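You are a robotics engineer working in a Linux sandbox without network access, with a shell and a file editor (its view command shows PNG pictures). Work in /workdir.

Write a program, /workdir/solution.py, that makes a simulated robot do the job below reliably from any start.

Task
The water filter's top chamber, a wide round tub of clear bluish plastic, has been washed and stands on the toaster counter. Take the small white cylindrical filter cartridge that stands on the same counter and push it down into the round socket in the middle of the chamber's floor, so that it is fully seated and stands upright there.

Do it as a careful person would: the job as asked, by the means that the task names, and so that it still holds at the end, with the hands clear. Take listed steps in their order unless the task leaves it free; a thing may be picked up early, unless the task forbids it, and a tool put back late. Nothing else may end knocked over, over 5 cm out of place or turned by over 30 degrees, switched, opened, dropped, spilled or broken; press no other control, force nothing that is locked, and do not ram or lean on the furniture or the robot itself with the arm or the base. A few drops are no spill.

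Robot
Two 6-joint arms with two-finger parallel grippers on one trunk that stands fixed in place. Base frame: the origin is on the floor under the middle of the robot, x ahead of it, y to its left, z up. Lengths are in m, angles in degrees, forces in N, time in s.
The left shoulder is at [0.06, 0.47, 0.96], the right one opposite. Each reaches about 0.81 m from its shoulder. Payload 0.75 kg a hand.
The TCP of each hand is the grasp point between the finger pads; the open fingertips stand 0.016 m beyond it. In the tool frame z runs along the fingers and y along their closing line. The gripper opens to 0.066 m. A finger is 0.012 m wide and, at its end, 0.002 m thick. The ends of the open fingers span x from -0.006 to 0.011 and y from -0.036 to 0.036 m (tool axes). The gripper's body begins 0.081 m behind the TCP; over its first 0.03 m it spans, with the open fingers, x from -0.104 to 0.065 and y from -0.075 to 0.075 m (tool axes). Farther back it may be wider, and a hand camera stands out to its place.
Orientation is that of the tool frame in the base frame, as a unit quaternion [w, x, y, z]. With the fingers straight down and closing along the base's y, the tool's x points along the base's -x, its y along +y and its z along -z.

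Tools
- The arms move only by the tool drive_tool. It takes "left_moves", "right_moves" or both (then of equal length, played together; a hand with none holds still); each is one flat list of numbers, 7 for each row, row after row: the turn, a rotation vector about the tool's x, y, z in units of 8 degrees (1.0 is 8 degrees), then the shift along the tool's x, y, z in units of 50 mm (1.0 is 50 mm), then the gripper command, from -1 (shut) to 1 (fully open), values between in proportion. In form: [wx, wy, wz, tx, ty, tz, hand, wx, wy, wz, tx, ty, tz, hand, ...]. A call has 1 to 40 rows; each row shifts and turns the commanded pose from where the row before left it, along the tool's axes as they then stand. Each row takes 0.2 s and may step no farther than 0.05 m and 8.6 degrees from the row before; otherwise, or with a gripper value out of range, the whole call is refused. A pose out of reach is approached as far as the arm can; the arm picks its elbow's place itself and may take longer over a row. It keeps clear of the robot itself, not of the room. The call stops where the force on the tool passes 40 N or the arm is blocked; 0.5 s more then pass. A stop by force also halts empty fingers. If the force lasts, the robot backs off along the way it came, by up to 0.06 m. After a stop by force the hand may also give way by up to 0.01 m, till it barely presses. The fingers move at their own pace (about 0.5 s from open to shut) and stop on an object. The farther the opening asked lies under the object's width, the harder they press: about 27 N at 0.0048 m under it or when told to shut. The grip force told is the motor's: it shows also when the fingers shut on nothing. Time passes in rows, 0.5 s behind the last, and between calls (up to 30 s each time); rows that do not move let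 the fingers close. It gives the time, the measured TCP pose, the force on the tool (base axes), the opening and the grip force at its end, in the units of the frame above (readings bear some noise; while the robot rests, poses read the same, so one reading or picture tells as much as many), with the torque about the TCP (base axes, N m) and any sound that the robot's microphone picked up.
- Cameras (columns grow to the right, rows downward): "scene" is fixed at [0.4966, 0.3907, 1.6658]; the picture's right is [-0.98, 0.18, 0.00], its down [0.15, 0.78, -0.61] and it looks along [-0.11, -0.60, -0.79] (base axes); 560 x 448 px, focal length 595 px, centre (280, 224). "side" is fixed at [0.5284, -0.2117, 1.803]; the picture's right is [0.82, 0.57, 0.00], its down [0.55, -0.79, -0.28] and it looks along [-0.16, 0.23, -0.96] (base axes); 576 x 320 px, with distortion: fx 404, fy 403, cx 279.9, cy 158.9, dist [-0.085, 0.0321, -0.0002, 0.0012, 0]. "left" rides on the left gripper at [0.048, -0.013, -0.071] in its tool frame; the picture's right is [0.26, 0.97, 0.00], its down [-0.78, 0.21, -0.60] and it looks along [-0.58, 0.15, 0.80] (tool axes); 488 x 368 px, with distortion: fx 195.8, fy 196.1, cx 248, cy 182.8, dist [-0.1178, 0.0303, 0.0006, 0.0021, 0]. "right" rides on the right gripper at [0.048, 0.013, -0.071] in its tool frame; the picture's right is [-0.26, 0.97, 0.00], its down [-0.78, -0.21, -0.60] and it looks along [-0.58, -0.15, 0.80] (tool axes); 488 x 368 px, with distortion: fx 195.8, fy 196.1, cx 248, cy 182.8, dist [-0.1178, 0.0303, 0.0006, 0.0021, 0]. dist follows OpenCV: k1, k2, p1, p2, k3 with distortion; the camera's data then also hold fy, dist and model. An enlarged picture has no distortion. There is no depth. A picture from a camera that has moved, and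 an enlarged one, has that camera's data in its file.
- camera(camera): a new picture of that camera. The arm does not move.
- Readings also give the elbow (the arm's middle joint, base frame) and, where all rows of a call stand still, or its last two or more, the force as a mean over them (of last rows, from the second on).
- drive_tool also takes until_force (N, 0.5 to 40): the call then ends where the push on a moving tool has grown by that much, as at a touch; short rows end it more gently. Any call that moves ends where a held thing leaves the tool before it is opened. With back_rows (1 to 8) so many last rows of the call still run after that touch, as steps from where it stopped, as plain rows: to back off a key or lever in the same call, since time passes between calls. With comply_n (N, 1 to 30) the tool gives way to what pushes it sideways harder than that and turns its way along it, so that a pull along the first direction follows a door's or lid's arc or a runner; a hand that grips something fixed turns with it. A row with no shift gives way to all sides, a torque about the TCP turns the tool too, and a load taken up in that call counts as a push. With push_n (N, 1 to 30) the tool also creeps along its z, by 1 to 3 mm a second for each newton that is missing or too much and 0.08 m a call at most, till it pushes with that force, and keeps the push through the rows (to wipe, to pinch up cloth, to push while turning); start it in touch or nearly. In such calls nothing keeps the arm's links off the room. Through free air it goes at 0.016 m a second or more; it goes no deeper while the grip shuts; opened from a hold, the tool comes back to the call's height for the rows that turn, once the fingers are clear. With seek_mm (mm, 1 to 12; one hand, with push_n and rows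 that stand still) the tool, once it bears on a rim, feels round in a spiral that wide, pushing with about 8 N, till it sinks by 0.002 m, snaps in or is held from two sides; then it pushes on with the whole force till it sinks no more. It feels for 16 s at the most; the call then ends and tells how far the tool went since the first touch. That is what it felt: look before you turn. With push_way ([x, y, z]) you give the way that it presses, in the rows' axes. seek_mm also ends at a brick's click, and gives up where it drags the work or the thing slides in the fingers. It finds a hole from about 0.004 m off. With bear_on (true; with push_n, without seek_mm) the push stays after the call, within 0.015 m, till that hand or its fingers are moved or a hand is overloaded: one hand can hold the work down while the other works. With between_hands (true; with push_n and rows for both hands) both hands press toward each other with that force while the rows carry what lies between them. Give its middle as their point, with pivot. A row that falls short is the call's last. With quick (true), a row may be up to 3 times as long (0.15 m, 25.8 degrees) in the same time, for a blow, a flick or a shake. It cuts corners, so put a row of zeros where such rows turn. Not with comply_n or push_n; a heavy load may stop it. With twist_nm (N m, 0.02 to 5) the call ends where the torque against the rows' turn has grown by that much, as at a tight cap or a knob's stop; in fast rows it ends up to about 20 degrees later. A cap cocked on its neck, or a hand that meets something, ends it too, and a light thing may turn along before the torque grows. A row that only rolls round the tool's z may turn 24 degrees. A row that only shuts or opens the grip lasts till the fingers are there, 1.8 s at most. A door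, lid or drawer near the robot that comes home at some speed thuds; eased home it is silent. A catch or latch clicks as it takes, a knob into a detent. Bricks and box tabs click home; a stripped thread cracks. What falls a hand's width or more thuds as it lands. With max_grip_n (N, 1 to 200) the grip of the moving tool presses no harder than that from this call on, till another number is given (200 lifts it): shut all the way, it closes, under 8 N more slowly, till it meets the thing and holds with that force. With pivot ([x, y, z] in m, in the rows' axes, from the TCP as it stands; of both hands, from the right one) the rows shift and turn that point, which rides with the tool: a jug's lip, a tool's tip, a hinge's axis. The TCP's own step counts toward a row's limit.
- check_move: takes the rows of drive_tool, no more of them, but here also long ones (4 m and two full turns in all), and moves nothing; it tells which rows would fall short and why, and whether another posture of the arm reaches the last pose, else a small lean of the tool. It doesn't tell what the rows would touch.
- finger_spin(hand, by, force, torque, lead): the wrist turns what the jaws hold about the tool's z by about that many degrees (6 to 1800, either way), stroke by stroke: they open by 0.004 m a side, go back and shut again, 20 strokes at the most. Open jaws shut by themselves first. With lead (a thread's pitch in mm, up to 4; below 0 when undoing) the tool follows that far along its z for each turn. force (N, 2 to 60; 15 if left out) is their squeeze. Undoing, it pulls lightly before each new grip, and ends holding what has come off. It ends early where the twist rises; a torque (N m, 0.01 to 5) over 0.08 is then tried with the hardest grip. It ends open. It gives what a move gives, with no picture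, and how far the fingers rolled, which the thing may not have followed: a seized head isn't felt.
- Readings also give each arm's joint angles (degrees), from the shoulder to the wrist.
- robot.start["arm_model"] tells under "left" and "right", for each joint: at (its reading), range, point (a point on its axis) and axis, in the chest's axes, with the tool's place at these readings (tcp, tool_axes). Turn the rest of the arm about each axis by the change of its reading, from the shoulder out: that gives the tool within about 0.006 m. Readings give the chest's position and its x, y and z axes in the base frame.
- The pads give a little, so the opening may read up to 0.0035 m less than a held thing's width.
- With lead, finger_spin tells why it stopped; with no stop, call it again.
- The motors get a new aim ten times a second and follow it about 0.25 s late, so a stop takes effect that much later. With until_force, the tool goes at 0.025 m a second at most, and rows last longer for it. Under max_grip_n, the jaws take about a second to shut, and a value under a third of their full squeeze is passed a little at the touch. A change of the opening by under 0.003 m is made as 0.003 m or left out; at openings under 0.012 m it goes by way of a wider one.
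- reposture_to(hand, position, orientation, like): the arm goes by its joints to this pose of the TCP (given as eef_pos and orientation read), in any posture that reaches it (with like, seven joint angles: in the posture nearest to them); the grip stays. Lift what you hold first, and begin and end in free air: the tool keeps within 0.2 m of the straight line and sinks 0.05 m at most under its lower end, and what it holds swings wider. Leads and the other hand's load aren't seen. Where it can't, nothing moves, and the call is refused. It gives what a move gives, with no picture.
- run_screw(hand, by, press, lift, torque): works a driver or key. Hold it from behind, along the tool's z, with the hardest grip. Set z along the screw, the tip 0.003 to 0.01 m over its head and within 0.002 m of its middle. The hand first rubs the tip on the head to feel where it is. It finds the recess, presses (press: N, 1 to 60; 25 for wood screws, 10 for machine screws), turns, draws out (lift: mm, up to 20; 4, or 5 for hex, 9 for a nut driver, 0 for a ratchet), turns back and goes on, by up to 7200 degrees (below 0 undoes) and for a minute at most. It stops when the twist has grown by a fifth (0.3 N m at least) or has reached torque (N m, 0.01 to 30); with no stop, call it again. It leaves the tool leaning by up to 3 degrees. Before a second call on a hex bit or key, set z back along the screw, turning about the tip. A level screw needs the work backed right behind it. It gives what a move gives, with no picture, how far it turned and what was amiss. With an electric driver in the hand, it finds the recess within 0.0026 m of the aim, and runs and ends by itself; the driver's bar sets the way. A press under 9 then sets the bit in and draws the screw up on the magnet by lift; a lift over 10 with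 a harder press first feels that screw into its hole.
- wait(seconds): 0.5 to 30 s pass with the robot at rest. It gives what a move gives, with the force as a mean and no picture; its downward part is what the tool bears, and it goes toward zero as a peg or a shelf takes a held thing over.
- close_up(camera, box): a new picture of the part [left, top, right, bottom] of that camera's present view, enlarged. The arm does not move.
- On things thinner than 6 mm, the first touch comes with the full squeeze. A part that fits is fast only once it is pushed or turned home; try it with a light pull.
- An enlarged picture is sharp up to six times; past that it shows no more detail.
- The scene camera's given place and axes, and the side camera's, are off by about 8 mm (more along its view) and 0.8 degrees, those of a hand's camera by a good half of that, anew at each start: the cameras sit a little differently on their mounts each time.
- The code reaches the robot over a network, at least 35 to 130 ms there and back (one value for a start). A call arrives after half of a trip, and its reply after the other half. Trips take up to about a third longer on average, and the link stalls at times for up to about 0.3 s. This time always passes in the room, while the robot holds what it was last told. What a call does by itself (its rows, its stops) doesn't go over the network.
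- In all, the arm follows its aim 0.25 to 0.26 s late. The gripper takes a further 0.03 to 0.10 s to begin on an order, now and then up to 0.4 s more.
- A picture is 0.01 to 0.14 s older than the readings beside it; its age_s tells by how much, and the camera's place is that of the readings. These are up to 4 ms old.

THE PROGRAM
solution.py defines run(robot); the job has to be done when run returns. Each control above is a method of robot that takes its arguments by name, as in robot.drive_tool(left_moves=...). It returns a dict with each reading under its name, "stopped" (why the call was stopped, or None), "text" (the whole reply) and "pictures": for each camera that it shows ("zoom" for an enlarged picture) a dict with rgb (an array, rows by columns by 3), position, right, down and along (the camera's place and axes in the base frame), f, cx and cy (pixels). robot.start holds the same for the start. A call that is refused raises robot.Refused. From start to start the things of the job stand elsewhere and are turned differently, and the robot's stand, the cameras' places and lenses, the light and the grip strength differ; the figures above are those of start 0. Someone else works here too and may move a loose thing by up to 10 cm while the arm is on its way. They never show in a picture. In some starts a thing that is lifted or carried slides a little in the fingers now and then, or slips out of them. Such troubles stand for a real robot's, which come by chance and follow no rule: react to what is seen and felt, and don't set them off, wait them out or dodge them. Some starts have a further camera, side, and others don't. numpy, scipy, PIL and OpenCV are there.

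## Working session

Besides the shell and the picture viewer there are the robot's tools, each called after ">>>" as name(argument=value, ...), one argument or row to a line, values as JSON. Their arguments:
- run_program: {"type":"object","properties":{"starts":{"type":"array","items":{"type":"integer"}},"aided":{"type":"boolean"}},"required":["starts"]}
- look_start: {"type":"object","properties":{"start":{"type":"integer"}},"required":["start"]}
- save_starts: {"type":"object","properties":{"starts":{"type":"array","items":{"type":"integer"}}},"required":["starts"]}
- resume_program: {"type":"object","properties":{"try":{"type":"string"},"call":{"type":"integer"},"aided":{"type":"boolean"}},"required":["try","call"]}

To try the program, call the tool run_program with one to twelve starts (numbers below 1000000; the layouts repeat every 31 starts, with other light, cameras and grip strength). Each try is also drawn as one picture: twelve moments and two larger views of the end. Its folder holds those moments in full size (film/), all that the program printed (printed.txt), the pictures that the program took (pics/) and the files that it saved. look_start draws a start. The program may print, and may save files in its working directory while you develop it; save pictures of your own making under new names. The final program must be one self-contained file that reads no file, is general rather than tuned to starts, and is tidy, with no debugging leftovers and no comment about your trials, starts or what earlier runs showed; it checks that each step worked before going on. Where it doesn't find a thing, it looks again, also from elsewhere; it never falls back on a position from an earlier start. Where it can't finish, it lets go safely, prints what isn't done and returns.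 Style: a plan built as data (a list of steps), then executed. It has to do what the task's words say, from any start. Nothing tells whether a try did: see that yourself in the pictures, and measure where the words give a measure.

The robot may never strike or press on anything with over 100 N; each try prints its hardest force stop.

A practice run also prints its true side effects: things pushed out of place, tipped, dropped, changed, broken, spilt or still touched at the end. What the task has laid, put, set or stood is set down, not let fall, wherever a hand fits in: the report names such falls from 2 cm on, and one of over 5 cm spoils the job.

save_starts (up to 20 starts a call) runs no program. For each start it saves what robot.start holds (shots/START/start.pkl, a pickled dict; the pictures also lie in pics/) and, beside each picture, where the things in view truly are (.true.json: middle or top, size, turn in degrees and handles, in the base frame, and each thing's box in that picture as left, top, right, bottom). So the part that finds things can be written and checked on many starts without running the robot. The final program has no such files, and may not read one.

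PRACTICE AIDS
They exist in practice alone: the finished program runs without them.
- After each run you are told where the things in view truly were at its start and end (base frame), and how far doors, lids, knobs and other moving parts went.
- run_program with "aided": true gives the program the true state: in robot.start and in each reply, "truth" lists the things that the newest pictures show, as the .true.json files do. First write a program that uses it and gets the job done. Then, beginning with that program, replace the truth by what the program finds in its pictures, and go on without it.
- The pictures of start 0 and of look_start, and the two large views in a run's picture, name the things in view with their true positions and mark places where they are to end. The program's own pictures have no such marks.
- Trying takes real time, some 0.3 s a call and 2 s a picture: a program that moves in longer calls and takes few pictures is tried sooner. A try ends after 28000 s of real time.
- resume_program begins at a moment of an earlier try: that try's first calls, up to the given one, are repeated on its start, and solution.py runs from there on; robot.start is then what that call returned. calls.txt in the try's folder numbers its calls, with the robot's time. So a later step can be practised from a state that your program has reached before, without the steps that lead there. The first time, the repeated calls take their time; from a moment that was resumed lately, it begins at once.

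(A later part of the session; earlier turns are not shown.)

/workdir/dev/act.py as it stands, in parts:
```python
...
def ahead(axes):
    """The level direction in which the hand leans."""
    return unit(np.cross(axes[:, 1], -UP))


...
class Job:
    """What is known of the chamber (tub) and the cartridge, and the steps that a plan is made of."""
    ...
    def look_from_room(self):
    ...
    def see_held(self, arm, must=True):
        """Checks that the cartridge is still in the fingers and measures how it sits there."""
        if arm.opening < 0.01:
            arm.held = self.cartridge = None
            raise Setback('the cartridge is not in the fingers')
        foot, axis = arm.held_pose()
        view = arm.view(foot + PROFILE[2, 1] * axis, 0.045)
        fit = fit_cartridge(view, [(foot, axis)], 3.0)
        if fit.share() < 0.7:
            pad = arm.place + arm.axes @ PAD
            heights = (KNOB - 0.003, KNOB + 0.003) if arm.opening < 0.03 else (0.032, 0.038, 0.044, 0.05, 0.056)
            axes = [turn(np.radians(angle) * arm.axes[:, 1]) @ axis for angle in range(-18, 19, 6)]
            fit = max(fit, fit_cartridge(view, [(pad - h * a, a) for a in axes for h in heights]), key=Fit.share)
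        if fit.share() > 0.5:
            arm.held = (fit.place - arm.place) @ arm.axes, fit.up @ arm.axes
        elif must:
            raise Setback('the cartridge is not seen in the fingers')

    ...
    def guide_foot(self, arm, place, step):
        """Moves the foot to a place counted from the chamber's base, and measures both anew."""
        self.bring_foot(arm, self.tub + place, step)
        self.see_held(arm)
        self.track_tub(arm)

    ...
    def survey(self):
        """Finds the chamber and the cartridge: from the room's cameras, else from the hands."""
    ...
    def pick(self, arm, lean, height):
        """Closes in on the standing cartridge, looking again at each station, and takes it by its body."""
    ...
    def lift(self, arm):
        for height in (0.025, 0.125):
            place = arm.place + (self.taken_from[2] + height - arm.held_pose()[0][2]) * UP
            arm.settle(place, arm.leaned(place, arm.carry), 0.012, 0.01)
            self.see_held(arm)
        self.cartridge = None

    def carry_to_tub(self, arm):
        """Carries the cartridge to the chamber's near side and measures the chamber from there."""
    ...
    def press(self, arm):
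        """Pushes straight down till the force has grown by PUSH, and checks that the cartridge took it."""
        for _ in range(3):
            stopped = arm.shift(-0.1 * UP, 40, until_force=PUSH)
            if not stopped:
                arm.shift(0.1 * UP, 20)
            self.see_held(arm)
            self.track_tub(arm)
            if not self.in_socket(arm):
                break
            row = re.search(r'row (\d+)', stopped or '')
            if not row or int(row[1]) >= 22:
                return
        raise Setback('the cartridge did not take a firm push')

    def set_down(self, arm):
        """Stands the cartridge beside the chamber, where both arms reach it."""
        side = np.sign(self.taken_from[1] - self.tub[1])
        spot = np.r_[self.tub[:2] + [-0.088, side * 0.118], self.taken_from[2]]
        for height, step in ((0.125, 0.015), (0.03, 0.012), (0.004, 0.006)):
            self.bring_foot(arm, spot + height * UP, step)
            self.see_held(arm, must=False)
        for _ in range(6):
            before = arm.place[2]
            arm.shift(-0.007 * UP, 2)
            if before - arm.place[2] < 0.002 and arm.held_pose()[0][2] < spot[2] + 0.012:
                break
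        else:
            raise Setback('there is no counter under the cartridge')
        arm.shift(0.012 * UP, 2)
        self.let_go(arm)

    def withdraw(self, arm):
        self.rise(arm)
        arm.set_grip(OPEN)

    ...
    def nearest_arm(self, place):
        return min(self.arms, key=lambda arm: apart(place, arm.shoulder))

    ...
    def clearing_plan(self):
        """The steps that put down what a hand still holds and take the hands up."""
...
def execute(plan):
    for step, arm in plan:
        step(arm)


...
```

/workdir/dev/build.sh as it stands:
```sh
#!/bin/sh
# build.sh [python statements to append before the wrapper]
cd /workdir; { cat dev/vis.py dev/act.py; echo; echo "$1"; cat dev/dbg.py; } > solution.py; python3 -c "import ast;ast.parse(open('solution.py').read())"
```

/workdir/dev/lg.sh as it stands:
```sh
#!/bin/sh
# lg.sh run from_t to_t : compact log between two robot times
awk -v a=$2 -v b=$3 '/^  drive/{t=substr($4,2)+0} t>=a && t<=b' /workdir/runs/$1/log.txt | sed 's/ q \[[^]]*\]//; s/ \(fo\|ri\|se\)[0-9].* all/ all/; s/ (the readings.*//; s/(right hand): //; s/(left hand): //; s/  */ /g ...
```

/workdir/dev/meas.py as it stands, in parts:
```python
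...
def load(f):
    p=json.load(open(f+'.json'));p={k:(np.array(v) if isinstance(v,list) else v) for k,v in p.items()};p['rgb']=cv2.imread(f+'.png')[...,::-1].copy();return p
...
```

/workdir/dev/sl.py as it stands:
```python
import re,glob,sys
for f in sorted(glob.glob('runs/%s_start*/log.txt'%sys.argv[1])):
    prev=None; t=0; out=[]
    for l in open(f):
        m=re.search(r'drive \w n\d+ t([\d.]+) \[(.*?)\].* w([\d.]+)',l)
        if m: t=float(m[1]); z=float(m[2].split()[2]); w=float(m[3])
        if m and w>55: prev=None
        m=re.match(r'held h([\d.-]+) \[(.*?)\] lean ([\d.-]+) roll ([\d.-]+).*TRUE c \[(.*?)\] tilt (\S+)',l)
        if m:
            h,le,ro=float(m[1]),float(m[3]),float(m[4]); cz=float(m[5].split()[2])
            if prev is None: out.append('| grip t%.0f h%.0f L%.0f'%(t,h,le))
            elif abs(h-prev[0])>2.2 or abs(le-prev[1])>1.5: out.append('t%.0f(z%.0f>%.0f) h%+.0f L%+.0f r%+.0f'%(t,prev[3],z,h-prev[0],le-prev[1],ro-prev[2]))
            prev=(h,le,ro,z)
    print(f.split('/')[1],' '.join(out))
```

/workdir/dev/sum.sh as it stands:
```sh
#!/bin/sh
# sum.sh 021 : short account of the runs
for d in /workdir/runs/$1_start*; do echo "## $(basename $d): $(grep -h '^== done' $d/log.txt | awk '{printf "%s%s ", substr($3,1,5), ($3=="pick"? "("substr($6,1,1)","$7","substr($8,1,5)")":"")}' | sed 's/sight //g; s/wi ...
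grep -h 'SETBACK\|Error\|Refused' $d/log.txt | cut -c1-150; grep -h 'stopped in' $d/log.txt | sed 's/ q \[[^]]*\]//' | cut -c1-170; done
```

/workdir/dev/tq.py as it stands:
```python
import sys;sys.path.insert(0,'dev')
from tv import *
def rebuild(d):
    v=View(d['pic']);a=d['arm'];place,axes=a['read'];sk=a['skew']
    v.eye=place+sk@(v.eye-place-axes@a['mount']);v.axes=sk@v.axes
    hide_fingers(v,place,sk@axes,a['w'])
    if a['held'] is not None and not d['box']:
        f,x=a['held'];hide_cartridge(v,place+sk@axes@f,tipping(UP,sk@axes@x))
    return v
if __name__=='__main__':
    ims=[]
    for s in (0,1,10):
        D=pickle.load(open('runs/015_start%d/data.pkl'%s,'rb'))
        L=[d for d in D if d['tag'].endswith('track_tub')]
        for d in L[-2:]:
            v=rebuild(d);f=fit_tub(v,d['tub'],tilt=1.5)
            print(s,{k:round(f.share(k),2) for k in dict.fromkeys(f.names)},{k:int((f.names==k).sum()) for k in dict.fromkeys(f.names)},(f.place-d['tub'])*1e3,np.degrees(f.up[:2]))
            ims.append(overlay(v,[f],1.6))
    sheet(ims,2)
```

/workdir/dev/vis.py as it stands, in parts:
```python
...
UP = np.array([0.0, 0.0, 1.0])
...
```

```bash
cd /workdir; dev/sum.sh 022; python3 dev/sl.py 022; for s in 5 7 9; do echo "### $s"; grep -n -B7 -A5 'drive.*held thing left' runs/022_start$s/log.txt | sed 's/ q \[[^]]*\]//; s/ \(fo\|ri\|se\)[0-9].* all/ all/; s/  */ /g; s/(.*hand): //' | cut -c1-150; done
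```

```text
## 022_start0: pick(r,45,0.04) lift let_g set_d pick(l,40,0.04) lift carry enter lower let_g hold_ lower press let_g inspe  t=141.3
  drive l n40 t126.4 [561.9  58.5 993. ] [12.3 45.1 -0.6] D542 F [-0.7, 0.3, 0.4] w21.8 stopped in row 20 (left hand): the force on the tool changed by as much as was ask
  drive l n40 t132.6 [569.9  54.1 992.8] [11.5 51.2 -1.6] D532 F [-2.3, 1.9, -1.7] w21.4 stopped in row 25 (left hand): the force on the tool changed by as much as was as
## 022_start4: pick(r,45,0.04) lift let_g set_d pick(l,40,0.04) lift carry enter lower let_g hold_ lower press let_g inspe  t=137.9
  drive l n40 t130.7 [565.2  67.4 989.8] [12.  47.9 -0.9] D532 F [-7.3, 6.4, 0.0] w19.8 stopped in row 31 (left hand): the force on the tool changed by as much as was ask
## 022_start5: pick(r,45,0.04) lift let_g set_d pick(l,48,0.047) pick(l,49,0.047) lift carry enter lower let_g hold_ lower press let_g inspe  t=163.1
!! SETBACK /lift the left arm was stopped: stopped in row 8 (left hand): the held thing left the tool; the commanded pose is now the measured one
  drive l n9 t89.3 [ 575.5   -4.9 1048.4] [20.8 58.3  0.8] D577 F [-6.9, 7.2, -3.6] w0.0 stopped in row 8 (left hand): the held thing left the tool; the commanded pose is
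!! SETBACK /lift the left arm was stopped: stopped in row 8 (left hand): the held thing left the tool; the commanded pose is now the measured one
  drive l n40 t155.2 [666.6 112.7 989.4] [12.  56.9 -1.9] D559 F [-8.8, 4.8, -0.2] w21.0 stopped in row 40 (left hand): the force on the tool changed by as much as was as
## 022_start6: pick(r,47,0.047) lift carry enter lower let_g hold_ lower press let_g inspe  t=85.5
  drive r n40 t77.9 [572.4   0.1 981.9] [12.  53.3  0.9] D565 F [0.9, 0.6, -0.5] w20.4 stopped in row 22 (right hand): the force on the tool changed by as much as was ask
## 022_start7: pick(r,44,0.042) pick(r,44,0.042)  t=346.6
!! SETBACK /lift the right arm was stopped: stopped in row 6 (right hand): the held thing left the tool; the commanded pose is now the measured one
!! SETBACK /lift the right arm was stopped: stopped in row 9 (right hand): the held thing left the tool; the commanded pose is now the measured one
!! SETBACK /survey the cartridge was not found
!! SETBACK /survey the cartridge was not found
!! SETBACK /survey the cartridge was not found
!! SETBACK /survey the cartridge was not found
!! SETBACK /survey the cartridge was not found
  drive r n11 t47.6 [ 612.9 -154.6 1037.6] [20.6 43.6 -0.8] D550 F [-9.0, -7.4, -4.0] w0.0 stopped in row 6 (right hand): the held thing left the tool; the commanded pose
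!! SETBACK /lift the right arm was stopped: stopped in row 6 (right hand): the held thing left the tool; the commanded pose is now the measured one
  drive r n9 t79.1 [ 615.4 -146.8 1091.4] [17.1 45.6  0.4] D569 F [0.6, -0.1, -1.6] w0.0 stopped in row 9 (right hand): the held thing left the tool; the commanded pose i
!! SETBACK /lift the right arm was stopped: stopped in row 9 (right hand): the held thing left the tool; the commanded pose is now the measured one
## 022_start9: pick(r,45,0.04) lift let_g set_d pick(l,52,0.047)  t=404.9
!! SETBACK /lift the left arm was stopped: stopped in row 5 (left hand): the held thing left the tool; the commanded pose is now the measured one
!! SETBACK /survey the cartridge was not found
!! SETBACK /survey the cartridge was not found
!! SETBACK /survey the cartridge was not found
!! SETBACK /survey the cartridge was not found
!! SETBACK /survey the cartridge was not found
!! SETBACK /survey the cartridge was not found
  drive l n9 t84.5 [ 515.9  -99.5 1031.8] [25.5 71.6  0.4] D577 F [6.3, -11.5, 2.5] w0.0 stopped in row 5 (left hand): the held thing left the tool; the commanded pose is
!! SETBACK /lift the left arm was stopped: stopped in row 5 (left hand): the held thing left the tool; the commanded pose is now the measured one
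022_start0 | grip t31 h39 L45 | grip t92 h41 L47 | grip t122 h69 L39 t126(z992>993) h+0 L+12 r+0 t133(z993>993) h-1 L+17 r+2
022_start4 | grip t45 h38 L45 | grip t93 h40 L41 | grip t124 h70 L40 t131(z990>990) h+0 L+10 r+0
022_start5 | grip t30 h41 L46 | grip t84 h46 L50 | grip t115 h46 L51 | grip t146 h69 L47 t155(z990>989) h-1 L+14 r+2
022_start6 | grip t38 h46 L47 | grip t73 h68 L48 t78(z983>982) h+0 L+3 r+1
022_start7 | grip t42 h44 L44 t44(z961>980) h+15 L-0 r+0 | grip t72 h43 L44
022_start9 | grip t28 h39 L45 | grip t80 h46 L58 t82(z960>977) h-0 L+3 r+0
### 5
66-see_cart [575.1 -4.1 910.6] [ 0. -0.] [ 1.6 -0.2] all0.83 TRUE c [576. -6. 947.] tilt 0 c-k [ -84. -116. 0.]
67- drive l n2 t83.8 [570.9 -2.1 957.5] [20.4 50. 0.3] D566 F [-1.3, 1.9, 4.1] w42.0 
68-held h45.6 [0.7 1. 0.8] lean 50.1 roll -0.9 all0.84 TRUE c [576. -5. 948.] tilt 1 c-k [ -84. -115. 1.]
69-== done pick t 83.8 left 48 0.047
70- drive l n3 t85.2 [570. 1.1 965.5] [21.3 48.5 0.3] D570 F [-16.0, 18.0, -5.5] w42.0 
71- drive l n2 t86.3 [571.9 -2.5 977.6] [21.1 49.5 -0. ] D574 F [-13.9, 15.5, -7.5] w42.0 
72-held h45.8 [0.7 1. 0.8] lean 50.1 roll -0.8 all0.83 TRUE c [577. -5. 968.] tilt 1 c-k [ -83. -115. 21.]
73: drive l n9 t89.3 [ 575.5 -4.9 1048.4] [20.8 58.3 0.8] D577 F [-6.9, 7.2, -3.6] w0.0 stopped in row 8 the held thing left the tool; the commanded p
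74-!! SETBACK /lift the left arm was stopped: stopped in row 8 the held thing left the tool; the commanded pose is now the measured one
75- drive r n2 t90.3 [ 284. -453.4 1180.2] [23.9 52.9 2.3] D353 F [-0.2, 1.3, -0.9] w65.8 
76-== done withdraw t 90.3 right
77- drive l n7 t92.3 [ 542.8 7.5 1081.6] [21.9 57.5 1.3] D563 F [19.0, -22.0, 5.7] w0.0 
78- drive l n2 t93.3 [ 537.9 10.4 1092.6] [22.3 57.4 1.1] D563 F [7.8, -8.6, -3.9] w0.0 
### 7
31-see_cart [ 613. -156.8 916. ] [0.2 0.1] [-0.1 2.2] all0.93 TRUE c [ 619. -165. 947.] tilt 0 c-k [ 59. -175. 0.]
32- drive r n2 t41.5 [ 609.3 -156.6 961. ] [20.6 44.2 0.2] D518 F [-12.2, -7.0, -0.7] w41.6 
33-held h43.6 [ 1.1 -0.5 1.1] lean 44.4 roll 0.1 all0.96 TRUE c [ 620. -165. 948.] tilt 0 c-k [ 60. -175. 1.]
34-== done pick t 41.5 right 44 0.04260694987287758
35- drive r n3 t43.0 [ 608.7 -157.3 968.1] [20.7 42.8 -0.4] D524 F [-9.2, -7.5, -7.9] w41.6 
36- drive r n2 t44.5 [ 610.6 -156.1 980. ] [21.2 43.1 -0.4] D530 F [-4.9, -4.5, -9.4] w42.4 
37-held h58.9 [-1.9 -0.3 -1.9] lean 44.3 roll 0.6 all0.91 TRUE c [ 624. -163. 950.] tilt 1 c-k [ 64. -173. 3.]
38: drive r n11 t47.6 [ 612.9 -154.6 1037.6] [20.6 43.6 -0.8] D550 F [-9.0, -7.4, -4.0] w0.0 stopped in row 6 the held thing left the tool; the comman
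39-!! SETBACK /lift the right arm was stopped: stopped in row 6 the held thing left the tool; the commanded pose is now the measured one
40- drive r n8 t49.9 [ 577.4 -159.3 1088.4] [21.8 42.9 -1.3] D548 F [12.4, 9.1, -0.9] w0.0 
41- drive r n2 t50.9 [ 573.3 -161.2 1103.3] [21.8 43.6 -0.7] D548 F [17.0, 12.5, 3.3] w0.0 
42- drive r n2 t52.4 [ 572.4 -161. 1102.9] [22. 43.7 -0.6] D548 F [17.5, 13.5, 5.4] w65.9 
43-== done withdraw t 52.4 right
--
65- drive r n2 t72.3 [ 612.7 -148.1 960.8] [16.9 44.1 0.3] D522 F [2.0, 1.3, 3.7] w41.6 
66-held h43.0 [ 1.1 -0.4 1.1] lean 44.3 roll 0.0 all0.96 TRUE c [ 623. -156. 947.] tilt 0 c-k [ 63. -166. 0.]
67-== done pick t 72.3 right 44 0.04260694987287758
68- drive r n3 t73.7 [ 610.3 -150.8 965.2] [16.7 41.9 -0.9] D527 F [-10.8, -7.3, -7.5] w41.6 
69- drive r n2 t74.8 [ 611.9 -150.2 970. ] [16.9 42.5 -0.8] D528 F [-1.1, -1.6, -9.6] w41.6 
70- drive r n2 t75.9 [ 613.9 -147.1 986.9] [16.9 44.1 0.2] D531 F [-0.6, -0.8, -9.0] w41.6 
71-held h43.1 [ 1. -0.4 1. ] lean 43.8 roll 0.2 all0.96 TRUE c [ 624. -154. 973.] tilt 0 c-k [ 64. -164. 26.]
72: drive r n9 t79.1 [ 615.4 -146.8 1091.4] [17.1 45.6 0.4] D569 F [0.6, -0.1, -1.6] w0.0 stopped in row 9 the held thing left the tool; the commanded
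73-!! SETBACK /lift the right arm was stopped: stopped in row 9 the held thing left the tool; the commanded pose is now the measured one
74- drive r n5 t80.8 [ 580.2 -155.6 1088.9] [18.1 44.4 -0.2] D542 F [21.9, 15.6, 8.1] w0.0 
75- drive r n2 t81.8 [ 576. -155.5 1101.5] [18.5 45.6 0.3] D542 F [15.5, 11.2, 2.8] w0.0 
76- drive r n2 t83.3 [ 574.6 -155. 1103.2] [18.3 45.7 0.6] D541 F [7.3, 5.0, -1.7] w65.9 
77-== done withdraw t 83.3 right
### 9
68-see_cart [517.7 -99.8 913.8] [ 0.1 -0.1] [ 3. -0.2] all0.92 TRUE c [ 522. -100. 947.] tilt 0 c-k [ -88. -110. 0.]
69- drive l n2 t79.6 [513.5 -97.3 960.2] [25.5 58. 0.1] D583 F [-9.4, 17.0, 1.7] w42.1 
70-held h46.3 [0.5 0.5 0.8] lean 58.1 roll -0.9 all0.88 TRUE c [522. -99. 948.] tilt 1 c-k [ -88. -109. 1.]
71-== done pick t 79.6 left 52 0.047
72- drive l n3 t81.0 [515.8 -97.7 959.7] [25.6 61.5 0.9] D579 F [14.3, -26.9, -2.0] w42.1 
73- drive l n3 t82.2 [514.7 -96.9 976.8] [25.3 63.4 0.3] D576 F [16.8, -29.0, -4.3] w42.1 
74-held h46.2 [0.7 0.7 1.3] lean 60.7 roll -0.7 all0.88 TRUE c [524. -99. 965.] tilt 3 c-k [ -86. -109. 18.]
75: drive l n9 t84.5 [ 515.9 -99.5 1031.8] [25.5 71.6 0.4] D577 F [6.3, -11.5, 2.5] w0.0 stopped in row 5 the held thing left the tool; the commanded 
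76-!! SETBACK /lift the left arm was stopped: stopped in row 5 the held thing left the tool; the commanded pose is now the measured one
77- drive r n2 t85.5 [ 284.2 -451.9 1172.3] [24.2 46.3 2. ] D360 F [-2.2, 2.9, 1.2] w65.9 
78-== done withdraw t 85.5 right
79- drive l n8 t87.7 [ 482.4 -85.1 1081.3] [26.8 70.4 1.4] D565 F [13.2, -24.2, -0.1] w0.0 
80- drive l n2 t88.7 [ 480.1 -82. 1094.7] [26.8 71. 0.5] D564 F [3.4, -5.0, -6.6] w0.0 
```

```bash
cd /workdir; python3 - <<'E'
s=open('dev/act.py').read()
def rep(a,b,n=1):
    global s
    assert s.count(a)==n,(a,s.count(a))
    s=s.replace(a,b)
rep("(0.032, 0.038, 0.044, 0.05, 0.056)","np.arange(0.02, 0.06, 0.006)")
rep("[-0.088, side * 0.118]","[-0.1, side * 0.106]")
rep("int(row[1]) >= 22","int(row[1]) >= 14")
open('dev/act.py','w').write(s)
E
cat > dev/exp7.py <<'E'
def run(robot):
    job = Job(robot)
    job.survey()
    arm = job.nearest_arm(job.cartridge)
    for k in range(5):
        try:
            job.pick(arm, 45, 0.028); job.lift(arm); job.carry_to_tub(arm)
            job.guide_foot(arm, 0.116 * UP - 0.1 * ahead(arm.axes), 0.008)
            job.set_down(arm); job.withdraw(arm)
        except Setback as e:
            print(str(e)[:90])
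            execute(job.clearing_plan()); job.cartridge = None
            job.look_from_room()
            if job.cartridge is None: break
E
dev/build.sh "$(cat dev/exp7.py)"
```

```text
(no output)
```

>>> run_program(
  starts=[3,5,7,9,13],
  aided=true,
)

```text
start 3: the program ran to its end; ended at 178 s after 170 calls; force stops 0; side effects: none; picture: runs/023_start3/film.png
truly, at the start (base frame, m): new filter cartridge middle [0.468, -0.134, 0.947], turned 79.0 degrees; filter cartridge socket top [0.56, 0.01, 0.918], turned 180.0 degrees; filter top chamber middle [0.56, 0.01, 0.955], turned 180.0 degrees; microwave three minute button middle [0.58, 0.325, 1.021], slid to -0.0 (shut 0.0, open 0.002); microwave six minute button middle [0.58, 0.325, 0.998], slid to -0.0 (shut 0.0, open 0.002); microwave plus sixty seconds button middle [0.58, 0.325, 0.974], slid to -0.0 (shut 0.0, open 0.002); microwave start button middle [0.58, 0.325, 0.946], slid to -0.0 (shut 0.0, open 0.002)
truly, at the end (base frame, m): new filter cartridge middle [0.49, -0.249, 0.947], turned 74.0 degrees; filter cartridge socket top [0.56, 0.01, 0.918], turned 180.0 degrees; filter top chamber middle [0.56, 0.01, 0.955], turned 180.0 degrees; microwave three minute button middle [0.58, 0.325, 1.021], slid to -0.0 (shut 0.0, open 0.002); microwave six minute button middle [0.58, 0.325, 0.998], slid to -0.0 (shut 0.0, open 0.002); microwave plus sixty seconds button middle [0.58, 0.325, 0.974], slid to -0.0 (shut 0.0, open 0.002); microwave door middle [0.592, 0.594, 0.995], turned to 0.0 degrees (shut 0.0, open 92.0); microwave start button middle [0.58, 0.325, 0.946], slid to -0.0 (shut 0.0, open 0.002); microwave door release button middle [0.58,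 0.351, 0.895], slid to -0.0 (shut 0.0, open 0.002)
truly, parts that move: microwave three minute button slides from 0 (shut) to 2 (open) mm: -0 at the start, -0 to -0 on the way, -0 at the end; microwave six minute button slides from 0 (shut) to 2 (open) mm: -0 at the start, -0 to -0 on the way, -0 at the end; microwave plus sixty seconds button slides from 0 (shut) to 2 (open) mm: -0 at the start, -0 to -0 on the way, -0 at the end; microwave start button slides from 0 (shut) to 2 (open) mm: -0 at the start, -0 to -0 on the way, -0 at the end; microwave door turns from 0 (shut) to 92 (open) degrees: 0 at the start, 0 to 0 on the way, 0 at the end; microwave door release button slides from 0 (shut) to 2 (open) mm: -0 at the start, -0 to -0 on the way, -0 at the end; toaster cancel button slides from 0 (shut) to 2 (open) mm: -0 at the start, -0 to -0 on the way, -0 at the end; toaster shade dial turns from 0 (shut) to 200 (open) degrees: 100 at the start, 100 to 100 on the way, 100 at the end
the cartridge is not seen in the fingers
the cartridge is not seen in the fingers
the cartridge is not seen in the fingers
the cartridge is not seen in the fingers
the cartridge is not seen in the fingers

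start 5: the program ran to its end; ended at 72 s after 65 calls; force stops 1, the hardest at 40 N; side effects: none; picture: runs/023_start5/film.png
truly, at the start (base frame, m): new filter cartridge middle [0.681, -0.155, 0.947], turned -147.0 degrees; filter cartridge socket top [0.66, 0.11, 0.918], turned 180.0 degrees; filter top chamber middle [0.66, 0.11, 0.955], turned 180.0 degrees
truly, at the end (base frame, m): new filter cartridge middle [0.758, -0.157, 0.947], turned -150.0 degrees; filter cartridge socket top [0.66, 0.11, 0.918], turned 180.0 degrees; filter top chamber middle [0.66, 0.11, 0.955], turned 180.0 degrees; cutlery drawer middle [0.729, 0.052, 0.75], slid to 0.0 (shut 0.0, open 0.417); microwave plus sixty seconds button middle [0.68, 0.425, 0.974], slid to -0.0 (shut 0.0, open 0.002); microwave stop button middle [0.68, 0.477, 0.946], slid to -0.0 (shut 0.0, open 0.002); microwave start button middle [0.68, 0.425, 0.946], slid to -0.0 (shut 0.0, open 0.002); left front burner knob middle [1.043, -0.337, 1.118], turned to -0.0 degrees (shut 0.0, open 240.0)
truly, parts that move: toaster cancel button slides from 0 (shut) to 2 (open) mm: -0 at the start, -0 to -0 on the way, -0 at the end; microwave two minute button slides from 0 (shut) to 2 (open) mm: -0 at the start, -0 to -0 on the way, -0 at the end; microwave three minute button slides from 0 (shut) to 2 (open) mm: -0 at the start, -0 to -0 on the way, -0 at the end; microwave five minute button slides from 0 (shut) to 2 (open) mm: -0 at the start, -0 to -0 on the way, -0 at the end; microwave four minute button slides from 0 (shut) to 2 (open) mm: -0 at the start, -0 to -0 on the way, -0 at the end; microwave six minute button slides from 0 (shut) to 2 (open) mm: -0 at the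 start, -0 to -0 on the way, -0 at the end; microwave plus thirty seconds button slides from 0 (shut) to 2 (open) mm: -0 at the start, -0 to -0 on the way, -0 at the end; microwave plus ten seconds button slides from 0 (shut) to 2 (open) mm: -0 at the start, -0 to -0 on the way, -0 at the end
the cartridge cannot be reached
the right arm was stopped: stopped in row 5 (right hand): the force on the tool passed its
the cartridge cannot be reached
the cartridge cannot be reached
the cartridge cannot be reached

start 7: the program ran to its end; ended at 152 s after 144 calls; force stops 0; side effects: filter cartridge was not pressed home; picture: runs/023_start7/film.png
truly, at the start (base frame, m): new filter cartridge middle [0.569, -0.171, 0.947], turned 4.0 degrees; filter cartridge socket top [0.56, 0.01, 0.918], turned 180.0 degrees; filter top chamber middle [0.56, 0.01, 0.955], turned 180.0 degrees; microwave drink button middle [0.58, 0.325, 1.045], slid to -0.0 (shut 0.0, open 0.002)
truly, at the end (base frame, m): new filter cartridge middle [0.462, -0.164, 0.931], turned 84.0 degrees; filter cartridge socket top [0.56, 0.01, 0.918], turned 180.0 degrees; filter top chamber middle [0.56, 0.01, 0.955], turned 180.0 degrees; microwave drink button middle [0.58, 0.325, 1.045], slid to -0.0 (shut 0.0, open 0.002); microwave door middle [0.592, 0.594, 0.995], turned to 0.0 degrees (shut 0.0, open 92.0); microwave start button middle [0.58, 0.325, 0.946], slid to -0.0 (shut 0.0, open 0.002); microwave door release button middle [0.58, 0.351, 0.895], slid to -0.0 (shut 0.0, open 0.002); cutlery drawer middle [0.629, -0.048, 0.75], slid to 0.0 (shut 0.0, open 0.417); toaster cancel button middle [0.701, 0.166, 0.995], slid to -0.0 (shut 0.0, open 0.002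)
truly, parts that move: microwave drink button slides from 0 (shut) to 2 (open) mm: -0 at the start, -0 to -0 on the way, -0 at the end; toaster cancel button slides from 0 (shut) to 2 (open) mm: -0 at the start, -0 to -0 on the way, -0 at the end; microwave door turns from 0 (shut) to 92 (open) degrees: 0 at the start, 0 to 0 on the way, 0 at the end; microwave door release button slides from 0 (shut) to 2 (open) mm: -0 at the start, -0 to -0 on the way, -0 at the end; cutlery drawer slides from 0 (shut) to 417 (open) mm: 0 at the start, 0 to 0 on the way, 0 at the end; toaster shade dial turns from 0 (shut) to 200 (open) degrees: 100 at the start, 100 to 100 on the way, 100 at the end; microwave plus sixty seconds button slides from 0 (shut) to 2 (open) mm: -0 at the start, -0 to -0 on the way, -0 at the end; microwave start button slides from 0 (shut) to 2 (open) mm: -0 at the start, -0 to -0 on the way, -0 at the end
the right arm was stopped: stopped in row 5 (right hand): the held thing left the tool; th

start 9: the program ran to its end; ended at 170 s after 156 calls; force stops 0; side effects: none; picture: runs/023_start9/film.png
truly, at the start (base frame, m): new filter cartridge middle [0.588, -0.188, 0.947], turned 149.0 degrees; filter cartridge socket top [0.61, 0.01, 0.918], turned 180.0 degrees; microwave popcorn button middle [0.63, 0.377, 1.045], slid to -0.0 (shut 0.0, open 0.002); microwave one minute button middle [0.63, 0.377, 1.021], slid to -0.0 (shut 0.0, open 0.002); microwave potato button middle [0.63, 0.351, 1.045], slid to -0.0 (shut 0.0, open 0.002); microwave two minute button middle [0.63, 0.351, 1.021], slid to -0.0 (shut 0.0, open 0.002); microwave four minute button middle [0.63, 0.377, 0.998], slid to -0.0 (shut 0.0, open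 0.002); microwave drink button middle [0.63, 0.325, 1.045], slid to -0.0 (shut 0.0, open 0.002); microwave five minute button middle [0.63, 0.351, 0.998], slid to -0.0 (shut 0.0, open 0.002); microwave three minute button middle [0.63, 0.325, 1.021], slid to -0.0 (shut 0.0, open 0.002); microwave plus ten seconds button middle [0.63, 0.377, 0.974], slid to -0.0 (shut 0.0, open 0.002); microwave six minute button middle [0.63, 0.325, 0.998], slid to -0.0 (shut 0.0, open 0.002); microwave plus thirty seconds button middle [0.63, 0.351, 0.974], slid to -0.0 (shut 0.0, open 0.002); microwave door middle [0.642, 0.594, 0.995], turned to 0.0 degrees (shut 0.0, open 92.0); microwave stop button middle [0.63, 0.377, 0.946], slid to -0.0 (shut 0.0, open 0.002); microwave plus sixty seconds button middle [0.63, 0.325, 0.974], slid to -0.0 (shut 0.0, open 0.002)
truly, at the end (base frame, m): new filter cartridge middle [0.532, -0.093, 0.947], turned -123.0 degrees; filter cartridge socket top [0.61, 0.01, 0.918], turned 180.0 degrees; filter top chamber middle [0.61, 0.01, 0.955], turned 180.0 degrees; microwave popcorn button middle [0.63, 0.377, 1.045], slid to -0.0 (shut 0.0, open 0.002); microwave one minute button middle [0.63, 0.377, 1.021], slid to -0.0 (shut 0.0, open 0.002); microwave potato button middle [0.63, 0.351, 1.045], slid to -0.0 (shut 0.0, open 0.002); microwave two minute button middle [0.63, 0.351, 1.021], slid to -0.0 (shut 0.0, open 0.002); microwave four minute button middle [0.63, 0.377, 0.998], slid to -0.0 (shut 0.0, open 0.002); microwave drink button middle [0.63, 0.325, 1.045], slid to -0.0 (shut 0.0, open 0.002); microwave five minute button middle [0.63, 0.351, 0.998], slid to -0.0 (shut 0.0, open 0.002); microwave three minute button middle [0.63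, 0.325, 1.021], slid to -0.0 (shut 0.0, open 0.002); microwave plus ten seconds button middle [0.63, 0.377, 0.974], slid to -0.0 (shut 0.0, open 0.002); microwave six minute button middle [0.63, 0.325, 0.998], slid to -0.0 (shut 0.0, open 0.002); microwave plus thirty seconds button middle [0.63, 0.351, 0.974], slid to -0.0 (shut 0.0, open 0.002); microwave door middle [0.642, 0.594, 0.995], turned to 0.0 degrees (shut 0.0, open 92.0); microwave stop button middle [0.63, 0.377, 0.946], slid to -0.0 (shut 0.0, open 0.002)
truly, parts that move: microwave popcorn button slides from 0 (shut) to 2 (open) mm: -0 at the start, -0 to -0 on the way, -0 at the end; microwave one minute button slides from 0 (shut) to 2 (open) mm: -0 at the start, -0 to -0 on the way, -0 at the end; microwave potato button slides from 0 (shut) to 2 (open) mm: -0 at the start, -0 to -0 on the way, -0 at the end; microwave two minute button slides from 0 (shut) to 2 (open) mm: -0 at the start, -0 to -0 on the way, -0 at the end; microwave four minute button slides from 0 (shut) to 2 (open) mm: -0 at the start, -0 to -0 on the way, -0 at the end; microwave drink button slides from 0 (shut) to 2 (open) mm: -0 at the start, -0 to -0 on the way, -0 at the end; microwave five minute button slides from 0 (shut) to 2 (open) mm: -0 at the start, -0 to -0 on the way, -0 at the end; microwave three minute button slides from 0 (shut) to 2 (open) mm: -0 at the start, -0 to -0 on the way, -0 at the end
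the cartridge is not seen in the fingers
ped in row 6 (right hand): the held thing left the tool; the commanded pose is now the measured one

start 13: the program ran to its end; ended at 237 s after 211 calls; force stops 0; side effects: none; picture: runs/023_start13/film.png
truly, at the start (base frame, m): new filter cartridge middle [0.641, -0.192, 0.947], turned 25.0 degrees; filter cartridge socket top [0.51, -0.04, 0.918], turned 180.0 degrees; filter top chamber middle [0.51, -0.04, 0.955], turned 180.0 degrees; microwave three minute button middle [0.53, 0.275, 1.021], slid to -0.0 (shut 0.0, open 0.002); microwave six minute button middle [0.53, 0.275, 0.998], slid to -0.0 (shut 0.0, open 0.002); microwave plus sixty seconds button middle [0.53, 0.275, 0.974], slid to -0.0 (shut 0.0, open 0.002); microwave start button middle [0.53, 0.275, 0.946], slid to -0.0 (shut 0.0, open 0.002); toaster cancel button middle [0.651, 0.116, 0.995], slid to -0.0 (shut 0.0, open 0.002); toaster shade dial middle [0.647, 0.152, 0.96], turned to 100.0 degrees (shut 0.0, open 200.0); microwave door release button middle [0.53, 0.301, 0.895], slid to -0.0 (shut 0.0, open 0.002)
truly, at the end (base frame, m): new filter cartridge middle [0.412, -0.147, 0.947], turned 167.0 degrees; filter cartridge socket top [0.51, -0.04, 0.918], turned 180.0 degrees; filter top chamber middle [0.51, -0.04, 0.955], turned 180.0 degrees; microwave door middle [0.542, 0.544, 0.995], turned to 0.0 degrees (shut 0.0, open 92.0); microwave plus ten seconds button middle [0.53, 0.327, 0.974], slid to -0.0 (shut 0.0, open 0.002); microwave three minute button middle [0.53, 0.275, 1.021], slid to -0.0 (shut 0.0, open 0.002); microwave plus thirty seconds button middle [0.53, 0.301, 0.974], slid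 to -0.0 (shut 0.0, open 0.002); microwave six minute button middle [0.53, 0.275, 0.998], slid to -0.0 (shut 0.0, open 0.002); microwave stop button middle [0.53, 0.327, 0.946], slid to -0.0 (shut 0.0, open 0.002); microwave plus sixty seconds button middle [0.53, 0.275, 0.974], slid to -0.0 (shut 0.0, open 0.002); microwave start button middle [0.53, 0.275, 0.946], slid to -0.0 (shut 0.0, open 0.002); microwave door release button middle [0.53, 0.301, 0.895], slid to -0.0 (shut 0.0, open 0.002); toaster cancel button middle [0.651, 0.116, 0.995], slid to -0.0 (shut 0.0, open 0.002); cutlery drawer middle [0.579, -0.098, 0.75], slid to 0.0 (shut 0.0, open 0.417); toaster shade dial middle [0.647, 0.152, 0.96], turned to 100.0 degrees (shut 0.0, open 200.0)
truly, parts that move: microwave three minute button slides from 0 (shut) to 2 (open) mm: -0 at the start, -0 to -0 on the way, -0 at the end; microwave six minute button slides from 0 (shut) to 2 (open) mm: -0 at the start, -0 to -0 on the way, -0 at the end; microwave plus sixty seconds button slides from 0 (shut) to 2 (open) mm: -0 at the start, -0 to -0 on the way, -0 at the end; microwave start button slides from 0 (shut) to 2 (open) mm: -0 at the start, -0 to -0 on the way, -0 at the end; toaster cancel button slides from 0 (shut) to 2 (open) mm: -0 at the start, -0 to -0 on the way, -0 at the end; toaster shade dial turns from 0 (shut) to 200 (open) degrees: 100 at the start, 100 to 100 on the way, 100 at the end; microwave door release button slides from 0 (shut) to 2 (open) mm: -0 at the start, -0 to -0 on the way, -0 at the end; microwave door turns from 0 (shut) to 92 (open) degrees: 0 at the start, 0 to 0 on the way, 0 at the end
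```

```bash
cd /workdir; python3 dev/sl.py 023; for s in 7 9; do echo "### $s"; grep -n -B5 'drive.*held thing left' runs/023_start$s/log.txt | sed 's/ q \[[^]]*\]//; s/ \(fo\|ri\|se\)[0-9].* all/ all/; s/  */ /g; s/(.*hand): //' | cut -c1-150; done; dev/lg.sh 023_start3 26 40 | head -20;  dev/lg.sh 023_start5 10 40
```

```text
023_start13 | grip t28 h29 L45 | grip t75 h26 L45 t79(z943>966) h+10 L-1 r+1 | grip t118 h28 L45 | grip t159 h26 L45 t165(z968>1065) h-2 L-3 r-1 t174(z1057>986) h-4 L-4 r+0 | grip t207 h27 L45 t210(z944>971) h+23 L-5 r+1
023_start3 
023_start5 
023_start7 | grip t35 h27 L45 t41(z968>1065) h-4 L-2 r+0 t48(z1101>1065) h-4 L-2 r-0 t55(z987>939) h-6 L-2 r-0 | grip t78 h28 L45 t83(z962>1066) h+18 L-12 r+1 t87(z1066>1107) h-4 L-8 r-2 t95(z1068>990) h-2 L-2 r+0 | grip t133 h27 L45
023_start9 | grip t39 h27 L45 t44(z966>1067) h+22 L-10 r-0 | grip t83 h28 L45 t86(z943>962) h+14 L-0 r-2 | grip t125 h28 L45 | grip t164 h27 L45
### 7
132-held h26.9 [ 0.6 -0.3 0.6] lean 45.0 roll 0.2 all0.87 TRUE c [ 499. -168. 948.] tilt 0 c-k [ -61. -178. 1.]
133-== done pick t 132.6 right 45 0.028
134- drive r n3 t134.1 [ 483.1 -159. 943.3] [36.6 43.1 -2. ] D443 F [-2.5, -4.3, -9.2] w40.5 
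135- drive r n2 t135.1 [ 485.5 -155.9 963.8] [36.5 44.6 -0.7] D446 F [-0.6, -1.9, -10.2] w40.5 
136-held h26.4 [ 0.5 -0.2 0.5] lean 45.0 roll 0.2 all0.85 TRUE c [ 498. -167. 969.] tilt 1 c-k [ -62. -177. 22.]
137: drive r n9 t137.4 [ 487.1 -154. 1016.9] [36.4 45.1 -0.1] D466 F [-4.0, -6.1, -3.4] w0.0 stopped in row 5 the held thing left the tool; the comman
### 9
167-held h27.0 [ 1. -0.4 1. ] lean 45.2 roll 0.4 all0.93 TRUE c [513. -96. 948.] tilt 0 c-k [ -97. -106. 1.]
168-== done pick t 164.1 right 45 0.028
169- drive r n3 t165.4 [499.7 -87.5 943.8] [41.2 43.8 -1.7] D509 F [-3.4, -4.6, -8.3] w40.7 
170- drive r n2 t166.6 [502.5 -83.2 961.6] [41.5 44.5 -0.5] D515 F [-0.8, 0.1, -8.9] w42.5 
171-!! SETBACK /lift/see_held the cartridge is not seen in the fingers
172: drive r n8 t169.8 [ 503.4 -82. 1014.5] [41.3 44.6 -0.3] D533 F [-1.5, -4.3, -1.7] w0.0 stopped in row 6 the held thing left the tool; the command
 drive r n3 t28.5 [ 435.9 -138.5 1043. ] [43.1 45.5 -0.8] D469 F [-3.4, -4.7, -6.9] w66.0 
 drive r n2 t29.6 [ 436.3 -138. 1049.1] [43.3 45.6 -0.4] D472 F [0.8, 0.5, -7.4] w66.0 
 drive r n8 t31.9 [ 396.7 -134.9 1117.5] [47.1 46. -0.5] D494 F [0.9, -0.3, -8.4] w66.0 
 drive r n4 t33.4 [ 385.1 -228.9 1115.8] [35.8 45.6 1.4] D422 F [7.3, 10.4, 5.3] w66.0 
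see_cart [ 477. -231.4 933.8] [-1.4 -0.3] [-0.4 0.6] all0.80 TRUE c [ 487. -226. 947.] tilt 0 c-k [ -73. -236. 0.]
 drive r n6 t36.1 [ 418.1 -235.4 1064.4] [32. 45.6 1.3] D396 F [-0.2, 0.9, 6.2] w66.0 
see_cart [ 478.7 -232.2 932.4] [ 0.2 -0. ] [-0.5 0.3] all0.83 TRUE c [ 487. -226. 947.] tilt 0 c-k [ -73. -236. 0.]
 drive r n5 t38.9 [ 451.7 -233.7 1023.9] [30.5 44.4 -0.7] D401 F [-9.8, -7.5, -2.1] w66.0 
see_cart [ 480.9 -231.9 932.4] [0.4 0. ] [-0.4 -0. ] all0.92 TRUE c [ 487. -226. 947.] tilt 0 c-k [ -73. -236. 0.]
 drive r n28 t11.0 [ 303.3 -328.7 1167. ] [25. -0.3 0.2] D495 F [11.2, 7.3, 8.2] w66.0 
 drive r n5 t12.6 [ 296.4 -329.9 1231.5] [25.3 29.5 -0.1] D485 F [6.9, 6.2, 11.2] w66.0 
 drive r n14 t16.1 [ 491.9 -9. 1143.1] [16.3 58.2 0. ] D552 F [-11.5, -15.5, -6.4] w66.0 
 fingers [-0. -0.6 2.6] 1.00
see_tub [662.4 110.8 909.2] [2. 0.4] all0.93 TRUE [660. 110. 955.]
== done sight_tub t 16.1 right
 drive r n6 t18.4 [ 500.6 -174.3 1127.3] [16.9 57.3 -0.5] D466 F [11.9, 11.4, 5.0] w66.0 
see_cart [ 677.1 -157.5 916.5] [-2.2 -0.4] [2. 0.4] all0.80 TRUE c [ 681. -155. 947.] tilt 0 c-k [ 21. -265. 0.]
== done survey t 18.4
 drive r n4 t20.3 [ 576.5 -172.8 1101.8] [24.1 46.4 0.8] D545 F [-15.9, -11.5, -7.9] w66.0 
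see_cart [ 674. -156.8 914.5] [-0.9 -0.4] [1.6 1.3] all0.82 TRUE c [ 681. -155. 947.] tilt 0 c-k [ 21. -265. 0.]
 drive r n7 t22.8 [ 618.1 -161.4 1035.4] [23.2 44.3 -0. ] D555 F [-17.2, -12.4, -3.1] w66.0 
see_cart [ 684.1 -156.2 912.3] [0.1 0.2] [1.8 1.2] all0.84 TRUE c [ 721. -156. 947.] tilt 0 c-k [ 61. -266. 0.]
 drive r n5 t24.9 [ 659.2 -157.7 1007. ] [22. 45. 0.] D578 F [-22.4, -14.4, -4.5] w66.0 
see_cart [ 753. -156.5 910. ] [-0.5 0. ] [1.8 1.7] all0.85 TRUE c [ 758. -157. 947.] tilt 0 c-k [ 98. -267. 0.]
 drive r n3 t27.3 [ 663.6 -158.6 1013.5] [21.5 46.4 -0.7] D578 F [6.5, 4.0, -2.7] w66.0 
 drive r n3 t28.6 [ 660.6 -156.6 1029.5] [22.2 47.9 -0.1] D578 F [15.1, 9.4, -0.8] w66.0 
 drive r n8 t30.9 [ 623.4 -159.2 1096.1] [23.5 48.3 -0.2] D574 F [14.3, 9.1, -0.4] w66.0 
!! SETBACK /pick the cartridge cannot be reached
 drive r n2 t31.9 [ 622.8 -159.3 1097.4] [23.5 48.3 -0.2] D575 F [20.2, 14.3, 3.3] w66.0 
== done withdraw t 31.9 right
 drive l n2 t32.9 [ 290.4 452.4 1157.2] [184.4 1. 0.3] D461 F [3.2, 0.0, 0.8] w66.0 
== done withdraw t 32.9 left
room [662.4 110.8 909.2] [ 734.8 -136.1 910. ]
 drive r n3 t35.7 [ 640.2 -157.4 1079.3] [15. 64.3 0.2] D527 F [18.3, 14.8, 1.4] w66.0 
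see_cart [ 748.8 -157.2 911. ] [-1.1 0.3] [2.1 2.8] all0.83 TRUE c [ 758. -157. 947.] tilt 0 c-k [ 98. -267. 0.]
 drive r n1 t37.0 [ 653.7 -177.5 1085.5] [14.4 65.6 0.5] D525 F [10.2, 7.7, 0.6] w66.0 
see_cart [ 750.7 -159.6 911.6] [ 0.7 -0.4] [1.7 2.1] all0.84 TRUE c [ 758. -157. 947.] tilt 0 c-k [ 98. -267. 0.]
 drive r n6 t39.4 [ 691.8 -172.4 1048.6] [13.9 66.7 0.4] D545 F [-16.7, -10.3, 0.2] w66.0 
see_cart [ 753.3 -158.3 911.8] [ 0.4 -0. ] [1.7 1.7] all0.82 TRUE c [ 758. -157. 947.] tilt 0 c-k [ 98. -267. 0.]
```

```bash
cd /workdir; dev/lg.sh 023_start3 15 27.5 | head -30; cat dev/last.py; python3 - <<'E'
import pickle
d=pickle.load(open('runs/023_start3/data.pkl','rb'))
for i,x in enumerate(d[:30]): print(i,x['tag'],x['cam'],x['time'],[round(f[3],2) for f in x.get('fits',[])])
s=pickle.load(open('shots/0/start.pkl','rb'))
for j in s['arm_model']['right'] if isinstance(s['arm_model']['right'],list) else s['arm_model']['right'].items(): print(j)
E
```

```text
 drive r n5 t17.1 [ 324.1 -180.8 1136.1] [18.6 58.3 -0.1] D370 F [7.5, 9.0, 3.8] w66.0 
see_cart [ 461.6 -142. 938.2] [-2.4 -0.8] [-0. -1.1] all0.82 TRUE c [ 468. -134. 947.] tilt 0 c-k [ -92. -144. 0.]
== done survey t 17.1
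 drive r n5 t20.3 [ 361. -142.6 1113.1] [48.7 45.5 0.1] D472 F [-6.5, -11.8, -7.4] w66.0 
see_cart [ 458.2 -139.4 934.1] [-1.3 -0.5] [-0.6 0.2] all0.77 TRUE c [ 468. -134. 947.] tilt 0 c-k [ -92. -144. 0.]
 drive r n6 t23.1 [ 403.7 -136.5 1060.7] [46.6 44.6 0.6] D462 F [0.1, 2.0, 6.2] w66.0 
see_cart [ 459.7 -139.7 932.9] [-0. 0.1] [-0.4 0.2] all0.80 TRUE c [ 468. -134. 947.] tilt 0 c-k [ -92. -144. 0.]
 drive r n4 t25.5 [ 434.8 -138.1 1029.1] [43.4 45.2 0.3] D458 F [0.9, 2.0, 5.6] w66.0 
see_cart [ 481.3 -228.3 932.6] [1. 0.3] [-0.2 -0.8] all0.76 TRUE c [ 487. -226. 947.] tilt 0 c-k [ -73. -236. 0.]
import sys;sys.path.insert(0,'dev')
from tq import *
# usage: last.py run:index ...  shows the logged fit of that picture
ims=[]
for a in sys.argv[1:]:
    r,i=a.split(':');D=pickle.load(open('runs/%s/data.pkl'%r,'rb'));d=D[int(i)]
    v=rebuild(d) if d['arm'] else View(d['pic'])
    fits=[]
    for name,place,axes,share,eye,ax in d.get('fits',[])[-1:]:
        v.eye,v.axes=eye,ax
        if name=='fit_tub' and d['cart'] is not None and not d['arm']['held']: hide_cartridge(v,d['cart'],np.eye(3))
        f=Fit(v,tub_edges if name=='fit_tub' else cartridge_edges,place,axes,[1e-5]*3+[1e-3]*3,[3]);fits.append(f)
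        print(a,d['tag'],name,place*1e3,np.degrees(axes[:2,2]),'%.2f'%share,{str(k):(round(float(f.share(k)),2),int((f.names==k).sum())) for k in dict.fromkeys(f.names)})
    im=overlay(v,fits,1.4).copy();m=cv2.resize(v.free,im.shape[1::-1])<0.5;im[m]=im[m]*0.7+[0,0,70]
    ims.append(im)
sheet(ims,2)
0  right 0.0 []
1  left 0.0 []
2 /survey/look_from_room scene 0.0 [np.float64(0.9)]
3 /survey/look_from_room scene 0.0 [np.float64(0.78)]
4 /survey/sight_tub right 14.9 []
5 /survey/sight_tub/see_tub right 14.9 [np.float64(0.93)]
6 /survey/see_cartridge right 17.1 [np.float64(0.26)]
7 /survey/see_cartridge right 17.1 []
8 /survey/see_cartridge right 17.1 [np.float64(0.82)]
9 /pick right 20.3 []
10 /pick/see_cartridge right 20.3 [np.float64(0.77)]
11 /pick right 23.1 []
12 /pick/see_cartridge right 23.1 [np.float64(0.8)]
13 /pick right 25.5 []
14 /pick/see_cartridge right 25.5 [np.float64(0.25)]
15 /pick/see_cartridge right 25.5 []
16 /pick/see_cartridge right 25.5 [np.float64(0.76)]
17 /pick right 33.4 []
18 /pick/see_cartridge right 33.4 [np.float64(0.8)]
19 /pick right 36.1 []
20 /pick/see_cartridge right 36.1 [np.float64(0.83)]
21 /pick right 38.9 []
22 /pick/see_cartridge right 38.9 [np.float64(0.92)]
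23 /pick right 41.3 []
24 /pick/see_cartridge right 41.3 [np.float64(0.91)]
25 /pick/see_cartridge right 43.6 [np.float64(0.86)]
26 /pick/see_held right 45.3 [np.float64(0.33), np.float64(0.38)]
27 /look_from_room scene 57.0 []
28 /look_from_room scene 57.0 [np.float64(0.7)]
29 /pick right 59.8 []
('at', [49.15, 0.18, 0.0, 74.94, 0.06, 105.46, 49.04])
('range', [[-175.0, 175.0], [-104.0, 70.0], [0.0, 0.0], [2.0, 178.0], [-175.0, 175.0], [-105.0, 126.0], [-175.0, 175.0]])
('point', [[0.06, -0.47, -0.048], [0.06, -0.47, 0.0], [0.06, -0.47, 0.0], [0.0996, -0.4243, 0.2998], [0.226, -0.2781, 0.3512], [0.2892, -0.205, 0.3769], [0.2884, -0.2057, 0.2721]])
('axis', [[0.0, 0.0, 1.0], [-0.7564, 0.6541, 0.0], [0.0, 0.0, 0.0], [-0.7564, 0.6541, 0.0], [0.6322, 0.731, 0.2569], [-0.7566, 0.6539, 0.0009], [-0.0072, -0.0069, -1.0]])
('slides', [False, False, False, False, False, False, False])
('tcp', [0.2878, -0.2063, 0.1771])
('tool_axes', [[-1.0, -0.0014, 0.0064], [-0.0014, 1.0, -0.0069], [-0.0064, -0.0069, -1.0]])
```

```bash
cd /workdir; python3 dev/last.py 023_start3:25 023_start3:26 023_start9:99 023_start3:0 2>&1 | cut -c1-250; dev/lg.sh 023_start3 41 48
```

```text
023_start3:25 /pick/see_cartridge fit_cartridge [ 481.7 -232.3  930.4] [0.  0.1] 0.86 {'foot': (0.4, 8), 'seal': (1.0, 17), 'shoulder': (0.94, 16), 'neck': (0.96, 25), 'knob': (0.88, 42), 'side': (0.5, 16)}
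023_start3:26 /pick/see_held fit_cartridge [ 483.7 -232.7  902.9] [-1.5 -0.3] 0.38 {'seal': (0.64, 14), 'shoulder': (0.41, 17), 'neck': (0.38, 29), 'knob': (0.45, 42), 'side': (0.42, 12)}
Traceback (most recent call last):
  File "/workdir/dev/last.py", line 6, in <module>
    r,i=a.split(':');D=pickle.load(open('runs/%s/data.pkl'%r,'rb'));d=D[int(i)]
                                                                      ~^^^^^^^^
IndexError: list index out of range
 drive r n4 t41.3 [ 473.6 -229.5 988.7] [29. 45.6 0.3] D396 F [0.9, 2.2, 6.0] w66.0 
see_cart [ 481.4 -232.3 931.2] [0.6 0.1] [-0.3 -0.6] all0.91 TRUE c [ 487. -226. 947.] tilt 0 c-k [ -73. -236. 0.]
 drive r n4 t43.6 [ 476. -231.9 960.5] [29.1 45. 0.1] D390 F [-0.1, 2.9, 6.2] w66.0 
see_cart [ 481.7 -232.3 930.4] [0. 0.1] [-0.3 -0.6] all0.86 TRUE c [ 487. -226. 947.] tilt 0 c-k [ -73. -236. 0.]
 drive r n2 t45.3 [ 475.9 -231.8 959.8] [28.8 45.2 -0.1] D389 F [2.2, 3.5, 7.2] w42.5 
!! SETBACK /pick/see_held the cartridge is not seen in the fingers
```

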